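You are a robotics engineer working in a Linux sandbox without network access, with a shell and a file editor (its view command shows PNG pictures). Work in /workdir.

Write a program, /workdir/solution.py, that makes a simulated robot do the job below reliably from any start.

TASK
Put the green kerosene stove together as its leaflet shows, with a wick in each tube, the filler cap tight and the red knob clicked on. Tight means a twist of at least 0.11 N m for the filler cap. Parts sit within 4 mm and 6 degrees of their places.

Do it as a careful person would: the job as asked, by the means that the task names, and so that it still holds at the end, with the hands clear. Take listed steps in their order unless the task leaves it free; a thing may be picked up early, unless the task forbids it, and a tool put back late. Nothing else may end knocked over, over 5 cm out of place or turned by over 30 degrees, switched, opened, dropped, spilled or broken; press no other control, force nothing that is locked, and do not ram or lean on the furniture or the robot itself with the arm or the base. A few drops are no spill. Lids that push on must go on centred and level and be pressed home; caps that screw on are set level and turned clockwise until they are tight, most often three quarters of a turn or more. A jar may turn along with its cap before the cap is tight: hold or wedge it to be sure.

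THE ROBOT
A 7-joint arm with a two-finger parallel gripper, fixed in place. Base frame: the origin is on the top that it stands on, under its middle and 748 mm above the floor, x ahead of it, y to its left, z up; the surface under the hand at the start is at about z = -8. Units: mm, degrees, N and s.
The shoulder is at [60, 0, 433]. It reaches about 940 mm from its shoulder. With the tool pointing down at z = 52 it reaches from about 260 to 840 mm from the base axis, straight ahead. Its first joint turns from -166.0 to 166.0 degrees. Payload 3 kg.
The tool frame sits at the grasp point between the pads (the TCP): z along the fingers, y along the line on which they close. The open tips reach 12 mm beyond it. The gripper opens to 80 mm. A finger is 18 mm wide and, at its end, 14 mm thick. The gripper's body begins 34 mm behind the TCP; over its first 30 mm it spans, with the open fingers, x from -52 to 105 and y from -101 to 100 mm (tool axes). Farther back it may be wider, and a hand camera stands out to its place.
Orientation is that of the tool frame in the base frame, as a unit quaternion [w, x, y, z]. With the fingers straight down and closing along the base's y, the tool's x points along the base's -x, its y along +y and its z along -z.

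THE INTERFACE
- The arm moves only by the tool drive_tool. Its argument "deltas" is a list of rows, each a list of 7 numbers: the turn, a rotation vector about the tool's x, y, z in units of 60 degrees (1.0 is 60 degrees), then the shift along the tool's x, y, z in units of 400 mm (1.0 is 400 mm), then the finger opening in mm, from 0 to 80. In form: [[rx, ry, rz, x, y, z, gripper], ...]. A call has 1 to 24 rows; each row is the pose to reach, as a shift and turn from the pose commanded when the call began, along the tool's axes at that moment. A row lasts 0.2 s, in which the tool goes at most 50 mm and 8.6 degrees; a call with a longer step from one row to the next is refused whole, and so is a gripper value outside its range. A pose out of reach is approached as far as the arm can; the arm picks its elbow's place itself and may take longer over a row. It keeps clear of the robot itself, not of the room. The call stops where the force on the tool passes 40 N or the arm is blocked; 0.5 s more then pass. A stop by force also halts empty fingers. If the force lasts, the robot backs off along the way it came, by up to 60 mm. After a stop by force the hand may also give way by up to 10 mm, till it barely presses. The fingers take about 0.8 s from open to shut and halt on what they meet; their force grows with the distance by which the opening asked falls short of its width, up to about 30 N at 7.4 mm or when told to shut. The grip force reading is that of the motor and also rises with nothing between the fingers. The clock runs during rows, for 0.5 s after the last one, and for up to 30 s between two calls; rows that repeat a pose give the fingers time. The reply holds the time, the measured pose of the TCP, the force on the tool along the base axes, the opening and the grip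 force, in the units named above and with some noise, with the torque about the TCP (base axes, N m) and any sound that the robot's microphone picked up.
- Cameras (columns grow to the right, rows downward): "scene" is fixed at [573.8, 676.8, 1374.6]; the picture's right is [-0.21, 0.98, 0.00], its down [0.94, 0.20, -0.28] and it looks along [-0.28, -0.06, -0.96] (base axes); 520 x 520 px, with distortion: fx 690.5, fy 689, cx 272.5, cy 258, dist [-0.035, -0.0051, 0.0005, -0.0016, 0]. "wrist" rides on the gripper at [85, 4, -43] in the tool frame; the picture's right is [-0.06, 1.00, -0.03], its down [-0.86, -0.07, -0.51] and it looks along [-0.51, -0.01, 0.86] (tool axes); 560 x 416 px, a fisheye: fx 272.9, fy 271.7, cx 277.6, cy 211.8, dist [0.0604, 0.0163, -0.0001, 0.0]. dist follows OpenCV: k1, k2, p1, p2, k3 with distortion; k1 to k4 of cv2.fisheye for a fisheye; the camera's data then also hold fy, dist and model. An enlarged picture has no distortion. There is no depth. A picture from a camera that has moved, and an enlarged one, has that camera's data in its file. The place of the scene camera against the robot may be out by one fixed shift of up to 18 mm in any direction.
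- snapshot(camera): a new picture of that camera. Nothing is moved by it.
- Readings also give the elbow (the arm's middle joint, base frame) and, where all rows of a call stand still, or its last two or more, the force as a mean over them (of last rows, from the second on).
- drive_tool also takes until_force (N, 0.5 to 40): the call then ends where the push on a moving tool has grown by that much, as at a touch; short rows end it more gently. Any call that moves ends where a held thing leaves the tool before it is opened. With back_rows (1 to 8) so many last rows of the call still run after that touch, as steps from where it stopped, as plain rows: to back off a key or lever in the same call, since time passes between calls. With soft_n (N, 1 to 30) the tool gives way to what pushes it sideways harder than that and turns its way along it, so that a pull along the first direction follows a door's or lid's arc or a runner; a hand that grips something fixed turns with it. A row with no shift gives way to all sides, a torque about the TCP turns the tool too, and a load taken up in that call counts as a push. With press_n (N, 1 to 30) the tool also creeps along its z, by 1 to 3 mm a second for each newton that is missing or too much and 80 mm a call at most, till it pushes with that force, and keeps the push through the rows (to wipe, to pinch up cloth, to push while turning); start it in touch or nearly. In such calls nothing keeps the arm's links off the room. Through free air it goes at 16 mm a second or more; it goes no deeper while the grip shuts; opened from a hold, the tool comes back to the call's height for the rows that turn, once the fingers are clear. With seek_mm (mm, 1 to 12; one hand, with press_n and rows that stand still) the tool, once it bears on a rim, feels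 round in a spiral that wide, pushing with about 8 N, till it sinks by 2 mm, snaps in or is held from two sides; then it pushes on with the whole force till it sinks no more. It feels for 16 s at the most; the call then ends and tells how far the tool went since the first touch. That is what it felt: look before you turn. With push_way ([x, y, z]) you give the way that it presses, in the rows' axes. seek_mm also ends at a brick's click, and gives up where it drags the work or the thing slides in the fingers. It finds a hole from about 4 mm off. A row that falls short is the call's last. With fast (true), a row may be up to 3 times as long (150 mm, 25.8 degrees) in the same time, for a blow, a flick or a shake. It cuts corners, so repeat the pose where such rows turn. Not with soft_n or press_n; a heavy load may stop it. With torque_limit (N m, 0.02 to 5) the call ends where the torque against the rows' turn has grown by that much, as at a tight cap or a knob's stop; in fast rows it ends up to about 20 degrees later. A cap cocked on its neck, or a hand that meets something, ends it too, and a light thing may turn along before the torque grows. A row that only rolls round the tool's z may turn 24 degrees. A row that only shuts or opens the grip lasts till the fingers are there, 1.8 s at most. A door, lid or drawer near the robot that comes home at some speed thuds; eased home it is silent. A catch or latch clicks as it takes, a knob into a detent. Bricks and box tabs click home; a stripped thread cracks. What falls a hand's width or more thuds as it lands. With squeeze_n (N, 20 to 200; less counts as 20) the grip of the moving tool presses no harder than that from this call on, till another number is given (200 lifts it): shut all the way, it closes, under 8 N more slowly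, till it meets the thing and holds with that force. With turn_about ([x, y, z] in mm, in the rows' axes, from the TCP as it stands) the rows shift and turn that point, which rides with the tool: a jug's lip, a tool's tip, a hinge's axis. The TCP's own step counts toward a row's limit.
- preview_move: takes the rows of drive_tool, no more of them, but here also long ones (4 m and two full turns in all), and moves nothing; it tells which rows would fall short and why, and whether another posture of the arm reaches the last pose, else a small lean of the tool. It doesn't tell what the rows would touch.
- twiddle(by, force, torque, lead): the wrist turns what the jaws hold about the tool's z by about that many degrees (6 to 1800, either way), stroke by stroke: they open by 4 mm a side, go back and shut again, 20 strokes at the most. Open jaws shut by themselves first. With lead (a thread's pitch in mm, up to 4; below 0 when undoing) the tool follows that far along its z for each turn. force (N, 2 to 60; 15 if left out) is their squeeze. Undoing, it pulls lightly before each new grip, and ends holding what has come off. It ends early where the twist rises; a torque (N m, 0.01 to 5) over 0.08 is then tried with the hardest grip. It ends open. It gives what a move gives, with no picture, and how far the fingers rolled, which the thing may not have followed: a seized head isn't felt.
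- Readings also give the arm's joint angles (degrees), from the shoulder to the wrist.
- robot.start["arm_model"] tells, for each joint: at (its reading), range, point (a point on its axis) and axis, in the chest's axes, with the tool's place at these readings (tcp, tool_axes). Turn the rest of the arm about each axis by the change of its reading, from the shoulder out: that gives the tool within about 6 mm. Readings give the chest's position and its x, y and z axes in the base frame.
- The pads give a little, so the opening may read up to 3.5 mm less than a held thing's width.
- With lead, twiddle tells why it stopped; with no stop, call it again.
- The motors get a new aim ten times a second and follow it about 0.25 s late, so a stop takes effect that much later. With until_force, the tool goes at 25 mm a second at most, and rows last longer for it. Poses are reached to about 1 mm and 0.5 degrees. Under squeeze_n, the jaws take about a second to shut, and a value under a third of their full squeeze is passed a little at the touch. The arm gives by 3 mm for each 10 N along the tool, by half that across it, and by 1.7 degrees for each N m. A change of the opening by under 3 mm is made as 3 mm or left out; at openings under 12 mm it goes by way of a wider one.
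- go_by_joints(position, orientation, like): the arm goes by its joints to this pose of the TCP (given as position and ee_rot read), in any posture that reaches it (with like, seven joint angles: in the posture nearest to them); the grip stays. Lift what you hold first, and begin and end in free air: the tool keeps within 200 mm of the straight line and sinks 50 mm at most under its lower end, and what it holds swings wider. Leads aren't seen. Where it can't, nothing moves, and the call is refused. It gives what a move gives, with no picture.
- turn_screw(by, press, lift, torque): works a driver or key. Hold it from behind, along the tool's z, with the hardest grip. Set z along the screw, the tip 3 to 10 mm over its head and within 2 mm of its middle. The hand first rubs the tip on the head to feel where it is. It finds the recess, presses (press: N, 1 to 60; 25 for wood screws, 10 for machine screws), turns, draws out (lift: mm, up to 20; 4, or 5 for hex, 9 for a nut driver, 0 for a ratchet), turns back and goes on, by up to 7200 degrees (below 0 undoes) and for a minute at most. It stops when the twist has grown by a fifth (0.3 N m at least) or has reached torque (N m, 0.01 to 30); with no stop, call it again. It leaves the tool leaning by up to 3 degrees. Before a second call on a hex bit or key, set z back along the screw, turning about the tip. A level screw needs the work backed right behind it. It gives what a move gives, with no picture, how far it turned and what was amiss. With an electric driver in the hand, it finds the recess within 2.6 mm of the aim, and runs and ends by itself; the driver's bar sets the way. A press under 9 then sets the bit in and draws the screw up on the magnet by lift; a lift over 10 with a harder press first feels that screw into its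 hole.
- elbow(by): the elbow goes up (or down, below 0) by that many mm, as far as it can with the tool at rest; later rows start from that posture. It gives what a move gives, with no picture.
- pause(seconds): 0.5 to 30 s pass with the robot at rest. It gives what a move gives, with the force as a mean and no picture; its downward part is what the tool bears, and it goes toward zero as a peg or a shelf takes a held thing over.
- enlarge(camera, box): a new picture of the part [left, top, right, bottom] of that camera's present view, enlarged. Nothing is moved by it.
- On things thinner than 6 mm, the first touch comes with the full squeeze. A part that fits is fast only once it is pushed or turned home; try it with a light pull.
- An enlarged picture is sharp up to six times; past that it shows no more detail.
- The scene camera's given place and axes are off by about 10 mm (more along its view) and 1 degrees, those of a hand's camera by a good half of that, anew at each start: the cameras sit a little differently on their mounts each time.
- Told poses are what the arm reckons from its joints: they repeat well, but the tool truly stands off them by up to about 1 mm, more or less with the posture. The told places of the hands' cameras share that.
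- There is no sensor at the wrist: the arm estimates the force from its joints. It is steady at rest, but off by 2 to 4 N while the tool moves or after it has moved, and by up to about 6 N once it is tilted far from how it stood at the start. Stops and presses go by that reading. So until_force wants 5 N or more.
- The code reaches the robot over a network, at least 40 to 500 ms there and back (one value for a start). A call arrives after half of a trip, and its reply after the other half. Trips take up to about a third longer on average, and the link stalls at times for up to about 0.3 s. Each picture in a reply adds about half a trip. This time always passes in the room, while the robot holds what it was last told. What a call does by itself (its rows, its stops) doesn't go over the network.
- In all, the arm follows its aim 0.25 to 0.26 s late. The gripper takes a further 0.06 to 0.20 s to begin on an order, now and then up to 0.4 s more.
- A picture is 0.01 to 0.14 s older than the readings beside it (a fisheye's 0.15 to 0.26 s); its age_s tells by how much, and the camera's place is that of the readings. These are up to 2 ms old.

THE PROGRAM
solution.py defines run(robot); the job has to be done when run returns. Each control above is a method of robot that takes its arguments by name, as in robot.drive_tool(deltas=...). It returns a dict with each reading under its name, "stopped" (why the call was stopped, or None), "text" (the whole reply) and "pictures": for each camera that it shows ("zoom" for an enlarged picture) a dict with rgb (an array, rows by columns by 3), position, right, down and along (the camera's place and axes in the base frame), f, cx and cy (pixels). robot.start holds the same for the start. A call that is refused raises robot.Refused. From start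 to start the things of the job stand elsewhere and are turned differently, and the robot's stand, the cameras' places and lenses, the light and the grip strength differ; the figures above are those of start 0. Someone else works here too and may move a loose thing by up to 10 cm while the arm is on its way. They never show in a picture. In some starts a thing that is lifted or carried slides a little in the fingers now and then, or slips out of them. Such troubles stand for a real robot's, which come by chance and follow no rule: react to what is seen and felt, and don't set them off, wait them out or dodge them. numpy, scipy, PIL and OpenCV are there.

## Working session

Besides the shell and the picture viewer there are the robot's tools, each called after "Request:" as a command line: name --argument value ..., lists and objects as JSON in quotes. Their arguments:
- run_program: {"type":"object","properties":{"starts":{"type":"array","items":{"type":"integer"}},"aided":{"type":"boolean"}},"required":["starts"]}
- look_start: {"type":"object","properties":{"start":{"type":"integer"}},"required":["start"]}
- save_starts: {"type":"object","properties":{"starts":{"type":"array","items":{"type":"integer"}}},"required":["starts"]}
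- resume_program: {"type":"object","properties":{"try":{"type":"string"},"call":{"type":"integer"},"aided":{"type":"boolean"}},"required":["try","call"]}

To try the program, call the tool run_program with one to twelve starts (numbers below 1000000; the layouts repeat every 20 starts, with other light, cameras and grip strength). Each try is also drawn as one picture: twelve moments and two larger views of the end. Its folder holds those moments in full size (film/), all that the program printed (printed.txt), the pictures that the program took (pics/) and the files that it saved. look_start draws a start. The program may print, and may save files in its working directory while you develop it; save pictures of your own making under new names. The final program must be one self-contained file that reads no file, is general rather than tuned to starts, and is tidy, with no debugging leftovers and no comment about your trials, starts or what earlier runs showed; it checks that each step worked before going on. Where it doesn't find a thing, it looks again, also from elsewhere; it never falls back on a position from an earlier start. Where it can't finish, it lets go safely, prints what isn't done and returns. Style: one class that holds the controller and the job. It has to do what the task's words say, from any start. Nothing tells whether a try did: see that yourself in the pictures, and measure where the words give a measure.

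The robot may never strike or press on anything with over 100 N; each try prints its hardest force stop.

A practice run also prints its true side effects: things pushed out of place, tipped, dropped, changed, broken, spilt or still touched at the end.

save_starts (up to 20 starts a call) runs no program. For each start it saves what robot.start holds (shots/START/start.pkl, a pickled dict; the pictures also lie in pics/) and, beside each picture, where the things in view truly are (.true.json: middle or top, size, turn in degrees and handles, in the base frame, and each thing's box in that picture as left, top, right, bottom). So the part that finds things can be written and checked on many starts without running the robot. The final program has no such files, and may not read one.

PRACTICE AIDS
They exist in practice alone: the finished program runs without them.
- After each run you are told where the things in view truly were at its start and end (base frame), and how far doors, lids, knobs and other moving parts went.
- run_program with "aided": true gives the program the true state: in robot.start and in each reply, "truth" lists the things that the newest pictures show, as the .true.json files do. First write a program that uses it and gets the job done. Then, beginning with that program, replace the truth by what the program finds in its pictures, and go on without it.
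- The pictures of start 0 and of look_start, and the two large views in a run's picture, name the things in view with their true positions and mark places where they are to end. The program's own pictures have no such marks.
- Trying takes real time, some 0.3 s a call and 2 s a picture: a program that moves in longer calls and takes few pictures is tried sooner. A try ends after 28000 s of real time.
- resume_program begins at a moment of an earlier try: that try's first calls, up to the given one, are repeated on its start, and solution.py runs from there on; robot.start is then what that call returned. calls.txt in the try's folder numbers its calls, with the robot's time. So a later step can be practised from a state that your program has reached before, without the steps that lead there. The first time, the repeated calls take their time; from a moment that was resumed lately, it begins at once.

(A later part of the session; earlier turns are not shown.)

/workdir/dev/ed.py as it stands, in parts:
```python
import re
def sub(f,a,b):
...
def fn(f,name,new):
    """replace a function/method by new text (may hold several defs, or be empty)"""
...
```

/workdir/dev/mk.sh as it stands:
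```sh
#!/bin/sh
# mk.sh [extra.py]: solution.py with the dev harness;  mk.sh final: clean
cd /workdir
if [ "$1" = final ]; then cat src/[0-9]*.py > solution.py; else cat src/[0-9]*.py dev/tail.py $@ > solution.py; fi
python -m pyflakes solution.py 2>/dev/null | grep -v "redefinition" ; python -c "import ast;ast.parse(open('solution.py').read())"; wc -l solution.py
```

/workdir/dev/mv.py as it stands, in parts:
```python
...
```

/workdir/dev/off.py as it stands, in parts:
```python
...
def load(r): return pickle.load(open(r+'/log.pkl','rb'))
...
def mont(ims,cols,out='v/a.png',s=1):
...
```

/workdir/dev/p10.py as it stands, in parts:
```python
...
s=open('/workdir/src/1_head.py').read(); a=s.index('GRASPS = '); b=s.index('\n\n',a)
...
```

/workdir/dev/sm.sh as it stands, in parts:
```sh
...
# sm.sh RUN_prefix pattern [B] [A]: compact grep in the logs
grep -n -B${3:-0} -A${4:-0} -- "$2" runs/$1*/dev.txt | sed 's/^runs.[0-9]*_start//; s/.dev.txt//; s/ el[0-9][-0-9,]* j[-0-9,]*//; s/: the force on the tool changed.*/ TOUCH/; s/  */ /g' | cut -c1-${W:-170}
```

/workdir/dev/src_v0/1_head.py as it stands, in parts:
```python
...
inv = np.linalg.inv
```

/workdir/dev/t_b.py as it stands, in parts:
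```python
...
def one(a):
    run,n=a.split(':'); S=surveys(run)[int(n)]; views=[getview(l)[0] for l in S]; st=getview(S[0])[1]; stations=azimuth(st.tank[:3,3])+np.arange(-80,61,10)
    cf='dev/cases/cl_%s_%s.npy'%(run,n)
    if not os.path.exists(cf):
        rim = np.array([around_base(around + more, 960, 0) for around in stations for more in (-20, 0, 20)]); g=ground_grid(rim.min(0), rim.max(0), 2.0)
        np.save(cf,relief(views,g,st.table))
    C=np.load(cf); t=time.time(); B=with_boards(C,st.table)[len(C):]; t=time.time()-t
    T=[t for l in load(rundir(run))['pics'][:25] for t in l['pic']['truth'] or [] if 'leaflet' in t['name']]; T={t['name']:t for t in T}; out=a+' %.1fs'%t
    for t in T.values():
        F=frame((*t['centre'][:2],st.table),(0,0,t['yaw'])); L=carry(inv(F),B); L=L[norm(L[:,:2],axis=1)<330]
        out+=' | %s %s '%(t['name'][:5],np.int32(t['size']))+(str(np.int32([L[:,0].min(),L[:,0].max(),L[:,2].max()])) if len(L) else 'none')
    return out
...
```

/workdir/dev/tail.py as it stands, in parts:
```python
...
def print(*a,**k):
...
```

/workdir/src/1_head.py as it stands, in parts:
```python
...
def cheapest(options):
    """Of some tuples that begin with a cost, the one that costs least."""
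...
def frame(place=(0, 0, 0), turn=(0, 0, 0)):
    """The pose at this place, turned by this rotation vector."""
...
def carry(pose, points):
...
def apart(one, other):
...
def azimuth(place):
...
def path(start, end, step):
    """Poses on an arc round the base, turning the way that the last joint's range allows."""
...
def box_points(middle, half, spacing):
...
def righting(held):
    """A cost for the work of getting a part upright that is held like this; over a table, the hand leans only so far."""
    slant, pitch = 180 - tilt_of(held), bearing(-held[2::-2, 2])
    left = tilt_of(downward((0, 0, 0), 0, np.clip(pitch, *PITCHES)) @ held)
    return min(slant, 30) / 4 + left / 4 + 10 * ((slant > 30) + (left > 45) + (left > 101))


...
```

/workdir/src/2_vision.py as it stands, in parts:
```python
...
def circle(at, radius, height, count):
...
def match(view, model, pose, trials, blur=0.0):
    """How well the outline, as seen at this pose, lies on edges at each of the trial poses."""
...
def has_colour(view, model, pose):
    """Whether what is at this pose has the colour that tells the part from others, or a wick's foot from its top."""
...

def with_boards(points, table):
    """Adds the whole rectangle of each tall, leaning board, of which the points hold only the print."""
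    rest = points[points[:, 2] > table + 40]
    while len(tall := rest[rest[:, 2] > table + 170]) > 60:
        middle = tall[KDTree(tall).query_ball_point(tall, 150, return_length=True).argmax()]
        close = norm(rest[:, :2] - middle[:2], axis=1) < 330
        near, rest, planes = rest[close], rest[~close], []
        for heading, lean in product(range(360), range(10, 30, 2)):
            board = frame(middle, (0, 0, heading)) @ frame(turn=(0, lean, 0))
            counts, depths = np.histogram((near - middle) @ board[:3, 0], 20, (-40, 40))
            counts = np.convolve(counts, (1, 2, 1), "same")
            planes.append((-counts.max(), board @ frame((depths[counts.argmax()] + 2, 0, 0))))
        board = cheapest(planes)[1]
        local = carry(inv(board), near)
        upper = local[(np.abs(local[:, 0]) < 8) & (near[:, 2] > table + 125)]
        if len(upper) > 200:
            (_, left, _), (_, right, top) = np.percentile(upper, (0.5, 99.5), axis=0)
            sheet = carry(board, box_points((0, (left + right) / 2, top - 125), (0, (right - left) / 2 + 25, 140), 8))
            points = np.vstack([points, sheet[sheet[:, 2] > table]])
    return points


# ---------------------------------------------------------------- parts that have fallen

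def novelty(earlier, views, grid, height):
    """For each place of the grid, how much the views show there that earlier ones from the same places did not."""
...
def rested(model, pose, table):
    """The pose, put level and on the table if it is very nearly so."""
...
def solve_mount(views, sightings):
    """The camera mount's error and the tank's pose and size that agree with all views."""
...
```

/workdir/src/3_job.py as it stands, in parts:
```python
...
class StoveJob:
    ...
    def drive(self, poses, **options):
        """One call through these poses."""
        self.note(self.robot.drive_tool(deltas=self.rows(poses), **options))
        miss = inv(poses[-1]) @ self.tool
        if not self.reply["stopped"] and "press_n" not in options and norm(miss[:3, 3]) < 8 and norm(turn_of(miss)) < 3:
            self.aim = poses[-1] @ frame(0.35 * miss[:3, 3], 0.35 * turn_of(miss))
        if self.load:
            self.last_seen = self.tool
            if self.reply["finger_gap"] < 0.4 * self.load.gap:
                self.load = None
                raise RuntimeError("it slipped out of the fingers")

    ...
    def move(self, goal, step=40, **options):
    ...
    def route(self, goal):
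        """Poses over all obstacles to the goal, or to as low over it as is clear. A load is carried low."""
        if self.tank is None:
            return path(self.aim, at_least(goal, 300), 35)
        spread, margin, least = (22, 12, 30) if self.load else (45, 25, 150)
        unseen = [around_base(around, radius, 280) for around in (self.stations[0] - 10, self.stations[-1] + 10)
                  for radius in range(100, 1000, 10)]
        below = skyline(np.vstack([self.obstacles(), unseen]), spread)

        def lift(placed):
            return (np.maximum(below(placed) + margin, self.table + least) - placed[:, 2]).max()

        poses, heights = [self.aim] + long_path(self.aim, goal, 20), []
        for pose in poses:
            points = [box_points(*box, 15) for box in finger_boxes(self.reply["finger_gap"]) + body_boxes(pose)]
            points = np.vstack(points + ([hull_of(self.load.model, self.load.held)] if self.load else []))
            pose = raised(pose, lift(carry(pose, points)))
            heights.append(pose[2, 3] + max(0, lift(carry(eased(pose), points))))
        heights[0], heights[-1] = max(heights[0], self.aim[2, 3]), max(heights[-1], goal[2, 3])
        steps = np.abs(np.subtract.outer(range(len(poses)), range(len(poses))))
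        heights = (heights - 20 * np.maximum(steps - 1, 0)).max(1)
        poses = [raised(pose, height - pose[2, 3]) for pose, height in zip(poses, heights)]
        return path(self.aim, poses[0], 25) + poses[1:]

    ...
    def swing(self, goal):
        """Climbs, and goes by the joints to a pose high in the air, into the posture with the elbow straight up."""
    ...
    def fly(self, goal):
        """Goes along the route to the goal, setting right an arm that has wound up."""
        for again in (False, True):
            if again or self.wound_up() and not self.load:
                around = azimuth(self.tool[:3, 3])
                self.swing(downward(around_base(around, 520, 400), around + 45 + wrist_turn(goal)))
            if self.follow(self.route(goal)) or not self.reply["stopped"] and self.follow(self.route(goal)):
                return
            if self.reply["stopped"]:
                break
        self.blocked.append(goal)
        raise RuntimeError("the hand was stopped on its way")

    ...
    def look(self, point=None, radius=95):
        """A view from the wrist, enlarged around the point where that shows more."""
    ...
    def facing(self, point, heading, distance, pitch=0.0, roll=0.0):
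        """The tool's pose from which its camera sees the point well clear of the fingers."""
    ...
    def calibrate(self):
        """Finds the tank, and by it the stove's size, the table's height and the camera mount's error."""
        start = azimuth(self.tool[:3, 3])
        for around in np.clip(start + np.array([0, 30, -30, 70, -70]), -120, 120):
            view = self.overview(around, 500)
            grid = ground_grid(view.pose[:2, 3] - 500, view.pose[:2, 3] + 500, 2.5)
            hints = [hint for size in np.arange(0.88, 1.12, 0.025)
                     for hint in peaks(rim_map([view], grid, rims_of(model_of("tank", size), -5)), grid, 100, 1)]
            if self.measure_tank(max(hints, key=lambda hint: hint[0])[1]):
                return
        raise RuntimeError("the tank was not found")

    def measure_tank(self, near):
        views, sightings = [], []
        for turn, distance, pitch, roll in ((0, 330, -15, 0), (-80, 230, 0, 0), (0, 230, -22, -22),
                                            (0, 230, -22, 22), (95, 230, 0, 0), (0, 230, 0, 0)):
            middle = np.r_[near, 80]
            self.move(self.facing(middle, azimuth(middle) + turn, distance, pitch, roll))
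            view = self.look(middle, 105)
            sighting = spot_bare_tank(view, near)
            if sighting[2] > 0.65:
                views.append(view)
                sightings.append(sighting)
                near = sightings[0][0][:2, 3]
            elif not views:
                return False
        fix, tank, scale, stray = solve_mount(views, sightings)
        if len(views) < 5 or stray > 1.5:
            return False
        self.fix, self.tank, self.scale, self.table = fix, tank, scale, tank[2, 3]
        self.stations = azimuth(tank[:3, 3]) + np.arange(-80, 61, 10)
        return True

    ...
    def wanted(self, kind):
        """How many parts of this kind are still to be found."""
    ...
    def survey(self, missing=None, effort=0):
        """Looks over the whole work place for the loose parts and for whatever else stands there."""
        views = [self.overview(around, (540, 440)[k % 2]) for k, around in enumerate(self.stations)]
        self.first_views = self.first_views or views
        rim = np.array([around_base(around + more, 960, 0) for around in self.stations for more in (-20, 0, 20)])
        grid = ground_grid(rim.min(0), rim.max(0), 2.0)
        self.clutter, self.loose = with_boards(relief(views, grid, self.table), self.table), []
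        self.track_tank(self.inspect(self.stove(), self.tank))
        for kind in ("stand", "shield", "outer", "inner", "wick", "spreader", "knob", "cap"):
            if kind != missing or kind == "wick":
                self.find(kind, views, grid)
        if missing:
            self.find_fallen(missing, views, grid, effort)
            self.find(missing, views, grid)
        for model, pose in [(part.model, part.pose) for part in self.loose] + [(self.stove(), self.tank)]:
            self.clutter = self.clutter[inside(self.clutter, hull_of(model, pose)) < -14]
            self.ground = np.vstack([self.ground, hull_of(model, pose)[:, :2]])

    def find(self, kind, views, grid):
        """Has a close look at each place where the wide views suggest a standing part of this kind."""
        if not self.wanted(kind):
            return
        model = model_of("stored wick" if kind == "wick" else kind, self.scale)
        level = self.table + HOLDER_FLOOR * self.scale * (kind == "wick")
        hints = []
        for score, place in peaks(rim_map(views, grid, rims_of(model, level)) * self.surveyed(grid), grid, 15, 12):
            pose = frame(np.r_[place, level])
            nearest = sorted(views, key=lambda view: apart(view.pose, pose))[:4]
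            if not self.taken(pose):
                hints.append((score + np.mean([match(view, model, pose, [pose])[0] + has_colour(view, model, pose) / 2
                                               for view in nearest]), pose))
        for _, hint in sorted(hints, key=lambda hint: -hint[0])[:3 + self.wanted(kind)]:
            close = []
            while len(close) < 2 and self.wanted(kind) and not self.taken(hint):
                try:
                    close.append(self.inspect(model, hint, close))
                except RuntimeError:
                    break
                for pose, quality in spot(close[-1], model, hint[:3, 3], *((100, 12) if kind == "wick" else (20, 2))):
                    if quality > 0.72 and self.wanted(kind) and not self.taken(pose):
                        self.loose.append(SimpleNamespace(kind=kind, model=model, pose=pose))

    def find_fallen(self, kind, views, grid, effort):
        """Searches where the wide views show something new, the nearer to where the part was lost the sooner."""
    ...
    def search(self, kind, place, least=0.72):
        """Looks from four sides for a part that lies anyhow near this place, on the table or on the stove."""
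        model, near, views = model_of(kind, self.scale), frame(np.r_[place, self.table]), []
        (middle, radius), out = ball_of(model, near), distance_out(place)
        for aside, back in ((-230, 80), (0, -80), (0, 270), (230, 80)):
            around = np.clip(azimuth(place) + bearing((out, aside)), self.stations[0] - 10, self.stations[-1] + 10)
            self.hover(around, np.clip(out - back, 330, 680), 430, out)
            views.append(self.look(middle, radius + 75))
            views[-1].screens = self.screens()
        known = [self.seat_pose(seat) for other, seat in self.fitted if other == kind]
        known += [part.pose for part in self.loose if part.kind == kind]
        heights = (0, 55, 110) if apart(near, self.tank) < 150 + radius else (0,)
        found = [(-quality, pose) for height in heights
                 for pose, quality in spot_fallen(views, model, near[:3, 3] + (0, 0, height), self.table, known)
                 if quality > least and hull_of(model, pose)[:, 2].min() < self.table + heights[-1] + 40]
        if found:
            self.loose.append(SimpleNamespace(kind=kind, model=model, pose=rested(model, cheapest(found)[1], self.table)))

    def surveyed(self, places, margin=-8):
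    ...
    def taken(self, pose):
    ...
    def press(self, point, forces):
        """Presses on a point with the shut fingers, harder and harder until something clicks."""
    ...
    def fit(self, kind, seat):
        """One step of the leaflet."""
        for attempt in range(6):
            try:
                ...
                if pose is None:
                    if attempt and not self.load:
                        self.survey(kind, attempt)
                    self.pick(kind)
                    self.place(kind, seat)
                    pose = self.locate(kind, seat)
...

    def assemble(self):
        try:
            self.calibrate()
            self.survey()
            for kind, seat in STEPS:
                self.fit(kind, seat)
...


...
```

View /workdir/v/a.png

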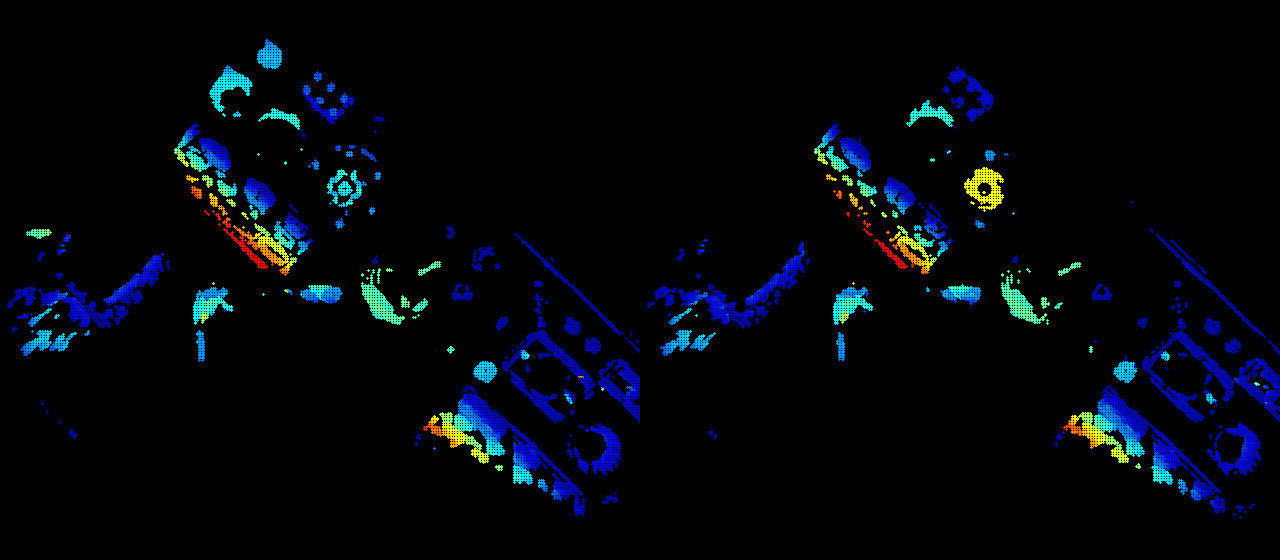

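```bash
cd /workdir/dev && cat > p20.py <<'E'
from ed import *
fn(2,'with_boards','''
def with_boards(points, table):
    """Adds the whole rectangle of each tall, leaning board, of which the points hold only the print."""
    rest = points[points[:, 2] > table + 40]
    while len(tall := rest[rest[:, 2] > table + 195]) > 30:
        middle = tall[KDTree(tall).query_ball_point(tall, 80, return_length=True).argmax()]
        away = norm(rest[:, :2] - middle[:2], axis=1)
        near, planes = rest[away < 380], []
        for heading, lean in product(range(360), range(14, 36, 2)):
            board = frame(middle, (0, 0, heading)) @ frame(turn=(0, lean, 0))
            counts, depths = np.histogram((near - middle) @ board[:3, 0], 20, (-40, 40))
            counts = np.convolve(counts, (1, 2, 1), "same")
            planes.append((-counts.max(), board @ frame((depths[counts.argmax()] + 2, 0, 0))))
        board = cheapest(planes)[1]
        local = carry(inv(board), near)
        local = local[np.abs(local[:, 0]) < 8]
        along = np.sort(local[:, 1])
        along = max(np.split(along, np.flatnonzero(np.diff(along) > 30) + 1), key=len)
        rest = rest[away > (300 if len(along) > 300 else 80)]
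        if len(along) > 300:
            centre = 0, (along[0] + along[-1]) / 2, np.percentile(local[:, 2], 99.7) - 125
            sheet = carry(board, box_points(centre, (0, np.ptp(along) / 2 + 20, 140), 8))
            points = np.vstack([points, sheet[sheet[:, 2] > table]])
    return points
''')
sub(3,'''        heights[0], heights[-1] = max(heights[0], self.aim[2, 3]), max(heights[-1], goal[2, 3])
''','''        heights[0], heights[-1] = max(heights[0], self.aim[2, 3]), max(heights[-1], goal[2, 3])
        heights = np.minimum(np.maximum.accumulate(heights), np.maximum.accumulate(heights[::-1])[::-1])
''')
sub(3,"(22, 12, 30) if self.load else (45, 25, 150)","(22, 12, 30) if self.load else (45, 30, 150)")
sub(3,'''                around = azimuth(self.tool[:3, 3])
                self.swing(''','''                around = np.clip(azimuth(self.tool[:3, 3]), -90, 90)
                self.swing(''')
sub(3,'''        start = azimuth(self.tool[:3, 3])
        for around in np.clip(start + np.array([0, 30, -30, 70, -70]), -120, 120):
''','''        start = np.clip(azimuth(self.tool[:3, 3]), -80, 80)
        for around in np.clip(start + np.array([0, -30, 30, -70, 70, 0]), -105, 105):
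''')
sub(3,'''            self.move(self.facing(middle, azimuth(middle) + turn, distance, pitch, roll))
            view = self.look(middle, 105)
''','''            if not self.move(self.facing(middle, azimuth(middle) + turn, distance, pitch, roll)):
                continue
            view = self.look(middle, 105)
''')
sub(3,'''        fix, tank, scale, stray = solve_mount(views, sightings)
        if len(views) < 5 or stray > 1.5:
            return False
''','''        if len(views) < 5:
            return False
        fix, tank, scale, stray = solve_mount(views, sightings)
        if stray > 1.5 or abs(scale - 1) > 0.2:
            return False
''')
sub(3,'''                self.find(kind, views, grid)
        if missing:
            self.find_fallen(missing, views, grid, effort)
            self.find(missing, views, grid)
''','''                self.find(kind, views, grid, 0)
        if missing:
            self.find_fallen(missing, views, grid, effort)
            self.find(missing, views, grid, effort)
''')
sub(3,"def find(self, kind, views, grid):","def find(self, kind, views, grid, effort):")
sub(3,'''grid, 15, 12):
            pose = frame(np.r_[place, level])
            nearest = sorted(views, key=lambda view: apart(view.pose, pose))[:4]
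            if not self.taken(pose):
                hints.append((score + np.mean([match(view, model, pose, [pose])[0] + has_colour(view, model, pose) / 2
                                               for view in nearest]), pose))
        for _, hint in sorted(hints, key=lambda hint: -hint[0])[:3 + self.wanted(kind)]:
''','''grid, 15, 16):
            pose = frame(np.r_[place, level])
            fits = [match(view, model, pose, [pose])[0] + has_colour(view, model, pose) / 2
                    for view in sorted(views, key=lambda view: apart(view.pose, pose))[:6]]
            if not self.taken(pose):
                hints.append((score + np.mean(sorted(fits)[3:]) - max(0, apart(pose, self.tank) - 400) / 600, pose))
        for _, hint in sorted(hints, key=lambda hint: -hint[0])[:3 + self.wanted(kind) + effort]:
''')
sub(3,'''                    if attempt and not self.load:
                        self.survey(kind, attempt)
''','''                    if not self.first_views:
                        self.survey()
                    elif attempt and not self.load:
                        self.survey(kind, attempt)
''')
sub(3,'''            self.calibrate()
            self.survey()
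''','''            self.calibrate()
''')
sub(3,'''            self.loose.append(SimpleNamespace(kind=kind, model=model, pose=rested(model, cheapest(found)[1], self.table)))
''','''            pose = rested(model, cheapest(found)[1], self.table)
            self.loose.append(SimpleNamespace(kind=kind, model=model, pose=pose))
''')
sub(1,'''"""A cost for the work of getting a part upright that is held like this; over a table, the hand leans only so far."""''','''"""A cost for getting a part upright that is held like this; over a table, the hand leans only so far."""''')
E
python p20.py; cd ..; python dev/t_b.py $(ls dev/cases/cl_* | sed 's/.*cl_//; s/_\([0-9]\).npy/:\1/') | sed 's/\[[0-9]* [0-9]* \([0-9]*\)\] /\1 /g; s/  */ /g'
```

```text
019_start11:0 0.6s | stove 257 [-234 235 271] | press 257 [-231 224 273]
019_start12:0 0.3s | stove 254 [-230 227 266]
019_start13:0 0.6s | stove 259 [-224 220 274]
019_start3:0 0.6s | stove 255 [-314 -25 267]
019_start5:0 0.3s | stove 252 [-227 232 266]
019_start6:0 0.3s | stove 258 [-236 223 271]
019_start7:0 0.6s | stove 255 [-231 211 270]
019_start8:0 0.3s | stove 253 [-228 221 266]
019_start9:0 0.6s | stove 252 [-229 231 271]
023_start10:0 0.6s | stove 260 [-240 220 270]
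023_start10:4 0.6s | stove 260 [-249 217 268]
023_start14:0 0.6s | stove 247 [-218 218 262] | press 247 [-224 210 226]
023_start15:0 0.6s | stove 253 [-231 224 266] | press 253 [-215 228 242]
023_start16:0 0.6s | stove 259 [-231 226 274]
023_start17:0 0.6s | stove 261 [-229 222 276] | press 261 [-235 236 277]
023_start18:0 0.6s | stove 262 [-237 222 276] | press 262 [-100 235 259]
023_start19:0 0.6s | stove 260 [-233 225 275] | press 260 [-237 225 275]
023_start1:0 0.6s | stove 257 [-235 228 271] | press 257 [-216 232 241]
023_start2:0 0.3s | stove 265 [-238 234 281]
023_start4:0 0.3s | stove 256 [-328 212 269]
024_start41:0 0.6s | stove 257 [-231 232 271] | press 257 [-180 229 250]
024_start41:1 0.6s | stove 257 [-231 231 271] | press 257 [-176 232 252]
024_start44:0 0.3s | stove 256 [-232 222 271]
024_start53:0 0.6s | stove 259 [-233 225 271] | press 259 [-188 215 269]
024_start54:0 0.6s | stove 247 [-223 213 260] | press 247 [-229 227 243]
024_start55:0 0.6s | stove 253 [-225 230 266] | press 253 [-221 222 233]
024_start56:0 0.6s | stove 259 [-235 231 274]
024_start58:0 0.5s | stove 262 [-241 225 279] | press 262 [-80 232 275]
024_start58:1 0.5s | stove 262 [-242 235 279] | press 262 [-177 234 278]
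024_start59:0 0.6s | stove 260 [-235 226 273] | press 260 [-236 232 276]
024_start59:1 0.6s | stove 260 [-235 229 273] | press 260 [-238 232 276]
024_start60:0 0.5s | stove 256 [-235 223 271]
```

```bash
cd /workdir && for r in 013 017 018 019 024; do for d in runs/$r*; do grep -B1 "slipped out" $d/dev.txt | grep -v '^--' | sed 's/ F \[.*//; s/  */ /g' | tr '\n' ' ' | sed "s|^|${d#runs/} |; s/it slipped out of the fingers//g; s/$/\n/" | cut -c1-200; done; done
```

```text
017_start21 160 t385 fly<place [220.8 620. 171. ] h172 !! red knob:  
018_start21 380 t824 follow<rise<pick [523.1 295. 54.6] h60 !! spreader:  
018_start30 366 t724 follow<fly<place [455. 485.2 261.7] h94 !! pot stand:  
019_start0 419 t872 follow<fly<place [101. 635.4 261.5] h119 !! heat shield:  
019_start11 305 t718 follow<fly<place [ 61.1 781.5 135.9] h-117 !! inner sleeve:  
019_start22 78 t180 follow<fly<place [202.8 528.5 104.6] h100 !! filler cap:  
024_start44 340 t794 follow<feel<lower [151.3 472.5 177.9] h126 !! outer sleeve:  
024_start50 327 t810 follow<fly<place [334.2 685.7 223.5] h148 !! outer sleeve:  
024_start54 363 t1009 follow<fly<place [559.8 -91.1 217.5] h71 !! inner sleeve:  
024_start59 368 t850 follow<rise<take [-84.1 736.1 120.9] h140 !! outer sleeve:  
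```

```bash
cd /workdir/dev && cat > p21.py <<'E'
from ed import *
sub(2,'''        along = np.sort(local[:, 1])
        along = max(np.split(along, np.flatnonzero(np.diff(along) > 30) + 1), key=len)
''','''        along = max((local[np.abs(local[:, 1] - shift) < 215, 1] for shift in range(-200, 201, 10)), key=len)
''')
sub(2,"(along[0] + along[-1]) / 2","(along.min() + along.max()) / 2")
E
python p21.py; cd ..; python dev/t_b.py $(ls dev/cases/cl_* | sed 's/.*cl_//; s/_\([0-9]\).npy/:\1/') 024_start50:{0,1} 024_start54:{1,2} 024_start56:1 024_start57:0 | sed 's/\[[0-9]* [0-9]* \([0-9]*\)\] /\1 /g; s/  */ /g; s/| press.*//; s/ [0-9.]*s | stove//; s/_start/_/' | tr '\n' ';'
```

```text
multiprocessing.pool.RemoteTraceback: 
"""
Traceback (most recent call last):
  File "/workdir/dev/t_b.py", line 3, in one
    run,n=a.split(':'); S=surveys(run)[int(n)]; views=[getview(l)[0] for l in S]; st=getview(S[0])[1]; stations=azimuth(st.tank[:3,3])+np.arange(-80,61,10)
                          ~~~~~~~~~~~~^^^^^^^^
IndexError: list index out of range
"""

The above exception was the direct cause of the following exception:

Traceback (most recent call last):
  File "/workdir/dev/t_b.py", line 14, in <module>
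    print('\n'.join(pmap(one,sys.argv[1:])))
                    ~~~~^^^^^^^^^^^^^^^^^^
  File "/workdir/dev/off.py", line 21, in pmap
    with mp.Pool(2) as p: return p.map(f,xs,1)
                                 ~~~~~^^^^^^^^
IndexError: list index out of range
```

```bash
cd /workdir; cat > dev/tb.sh <<'E'
python dev/t_b.py $(ls dev/cases/cl_* | sed 's/.*cl_//; s/_\([0-9]\).npy/:\1/') $@ | sed 's/\[[0-9]* [0-9]* \([0-9]*\)\] /\1 /g; s/  */ /g; s/| press.*//; s/ [0-9.]*s | stove//; s/_start/_/' | tr '\n' ';'
E
sh dev/tb.sh 024_start56:1 024_start57:0
```

```text
019_11:0 257 [-229 235 271] ;019_12:0 254 [-230 227 266];019_13:0 259 [-224 220 274];019_3:0 255 [-314 -25 267];019_5:0 252 [-227 232 266];019_6:0 258 [-236 223 271];019_7:0 255 [-231 211 270];019_8:0 253 [-228 221 266];019_9:0 252 [-229 231 271];023_10:0 260 [-240 220 270];023_10:4 260 [-249 217 268];023_14:0 247 [-218 218 262] ;023_15:0 253 [-231 224 266] ;023_16:0 259 [-231 226 274];023_17:0 261 [-229 222 276] ;023_18:0 262 [-237 222 276] ;023_19:0 260 [-233 225 275] ;023_1:0 257 [-233 228 271] ;023_2:0 265 [-235 231 281];023_4:0 256 [-249 212 269];024_41:0 257 [-231 232 271] ;024_41:1 257 [-231 231 271] ;024_44:0 256 [-232 222 271];024_50:0 260 [-237 232 276];024_50:1 260 [-236 233 275];024_53:0 259 [-233 225 271] ;024_54:0 247 [-223 213 260] ;024_54:1 247 [-223 211 260] ;024_55:0 253 [-225 230 266] ;024_56:0 259 [-235 231 274];024_56:1 259 [-235 230 276];024_57:0 261 [-228 226 276] ;024_58:0 262 [-241 225 279] ;024_58:1 262 [-242 224 279] ;024_59:0 260 [-235 226 273] ;024_59:1 260 [-235 229 273] ;024_60:0 256 [-235 223 271];024_56:1 259 [-235 230 276];024_57:0 261 [-228 226 276] ;
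```

```bash
cd /workdir && python - <<'E'
import sys; sys.path.insert(0,'dev')
from pv import *
ims=[]
C0=np.load('dev/cases/cl_019_start3_0.npy')
for C in (C0,with_boards(C0,-8)):
    im=np.zeros((480,560,3),np.uint8)
    col=cv2.applyColorMap(np.uint8(np.clip(C[:,2]*0.9,0,255))[:,None],cv2.COLORMAP_JET)[:,0]
    for p,c in zip(C,col): cv2.circle(im,(int((p[0]+500)/3),int((1000-p[1])/3)),1,c.tolist(),-1)
    ims.append(im)
mont(ims,2)
E
```

```text
(no output)
```

View /workdir/v/a.png

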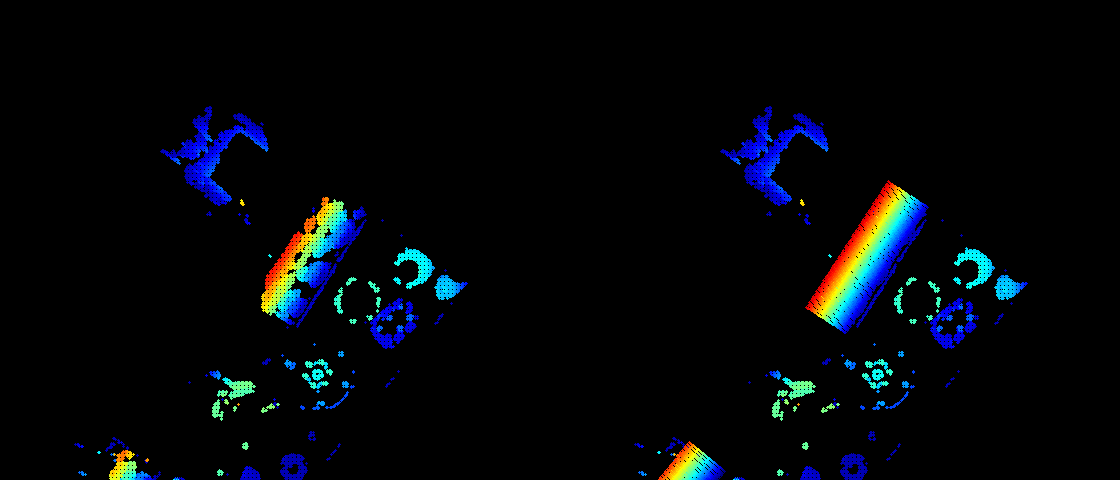

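```bash
cd /workdir && for d in runs/024*; do echo -n "${d#runs/024_start}: $(grep '> twist' $d/dev.txt | awk '{printf "%s ",$3}')| "; done; echo; python - <<'E'
import re,glob,numpy as np
for d in sorted(glob.glob('runs/019*')+glob.glob('runs/024*')):
    out=[]; last=None
    for l in open(d+'/dev.txt'):
        m=re.search(r'#(\d+) track_load\S* (?:held )?(\w+) ([\d.]+).*slide \[(.*?)\] \[(.*?)\]',l)
        if m and m[1]!=last:
            last=m[1]; s=np.array(m[4].split(),float); r=np.array(m[5].split(),float)
            if abs(s).max()>2 or abs(r).max()>4: out.append('%s %s %s %s'%(m[2],m[3],s.round(0).astype(int).tolist(),r.round(0).astype(int).tolist()))
    if out: print(d[5:],'; '.join(out))
E
grep -c "TOUCH\|force on the tool changed" runs/024*/dev.txt | sed 's/runs.024_start//; s/.dev.txt//' | tr '\n' ' '; grep -h "heard" runs/024*/dev.txt | sed 's/.* t[0-9]* \([a-z_<]*\) .*heard/\1 heard/' | sort | uniq -c
```

```text
41: 0.22 | 42: | 44: 0.27 | 50: 0.26 | 53: | 54: 0.23 | 55: 0.17 | 56: 0.14 | 57: 0.17 | 58: 0.16 | 59: 0.11 0.29 | 60: 0.18 | 
024_start59 spreader 0.66 [-1, 0, 3] [1, 4, 0]
41:9 42:0 44:10 50:11 53:0 54:9 55:6 56:9 57:6 58:14 59:12 60:7      10 press<secure heard: snap
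      1 release<withdraw heard: thud, thud, thud
```

```bash
cd /workdir && dev/mk.sh dev/x5.py && awk 'length>120' src/*.py
```

```text
1629 solution.py
```

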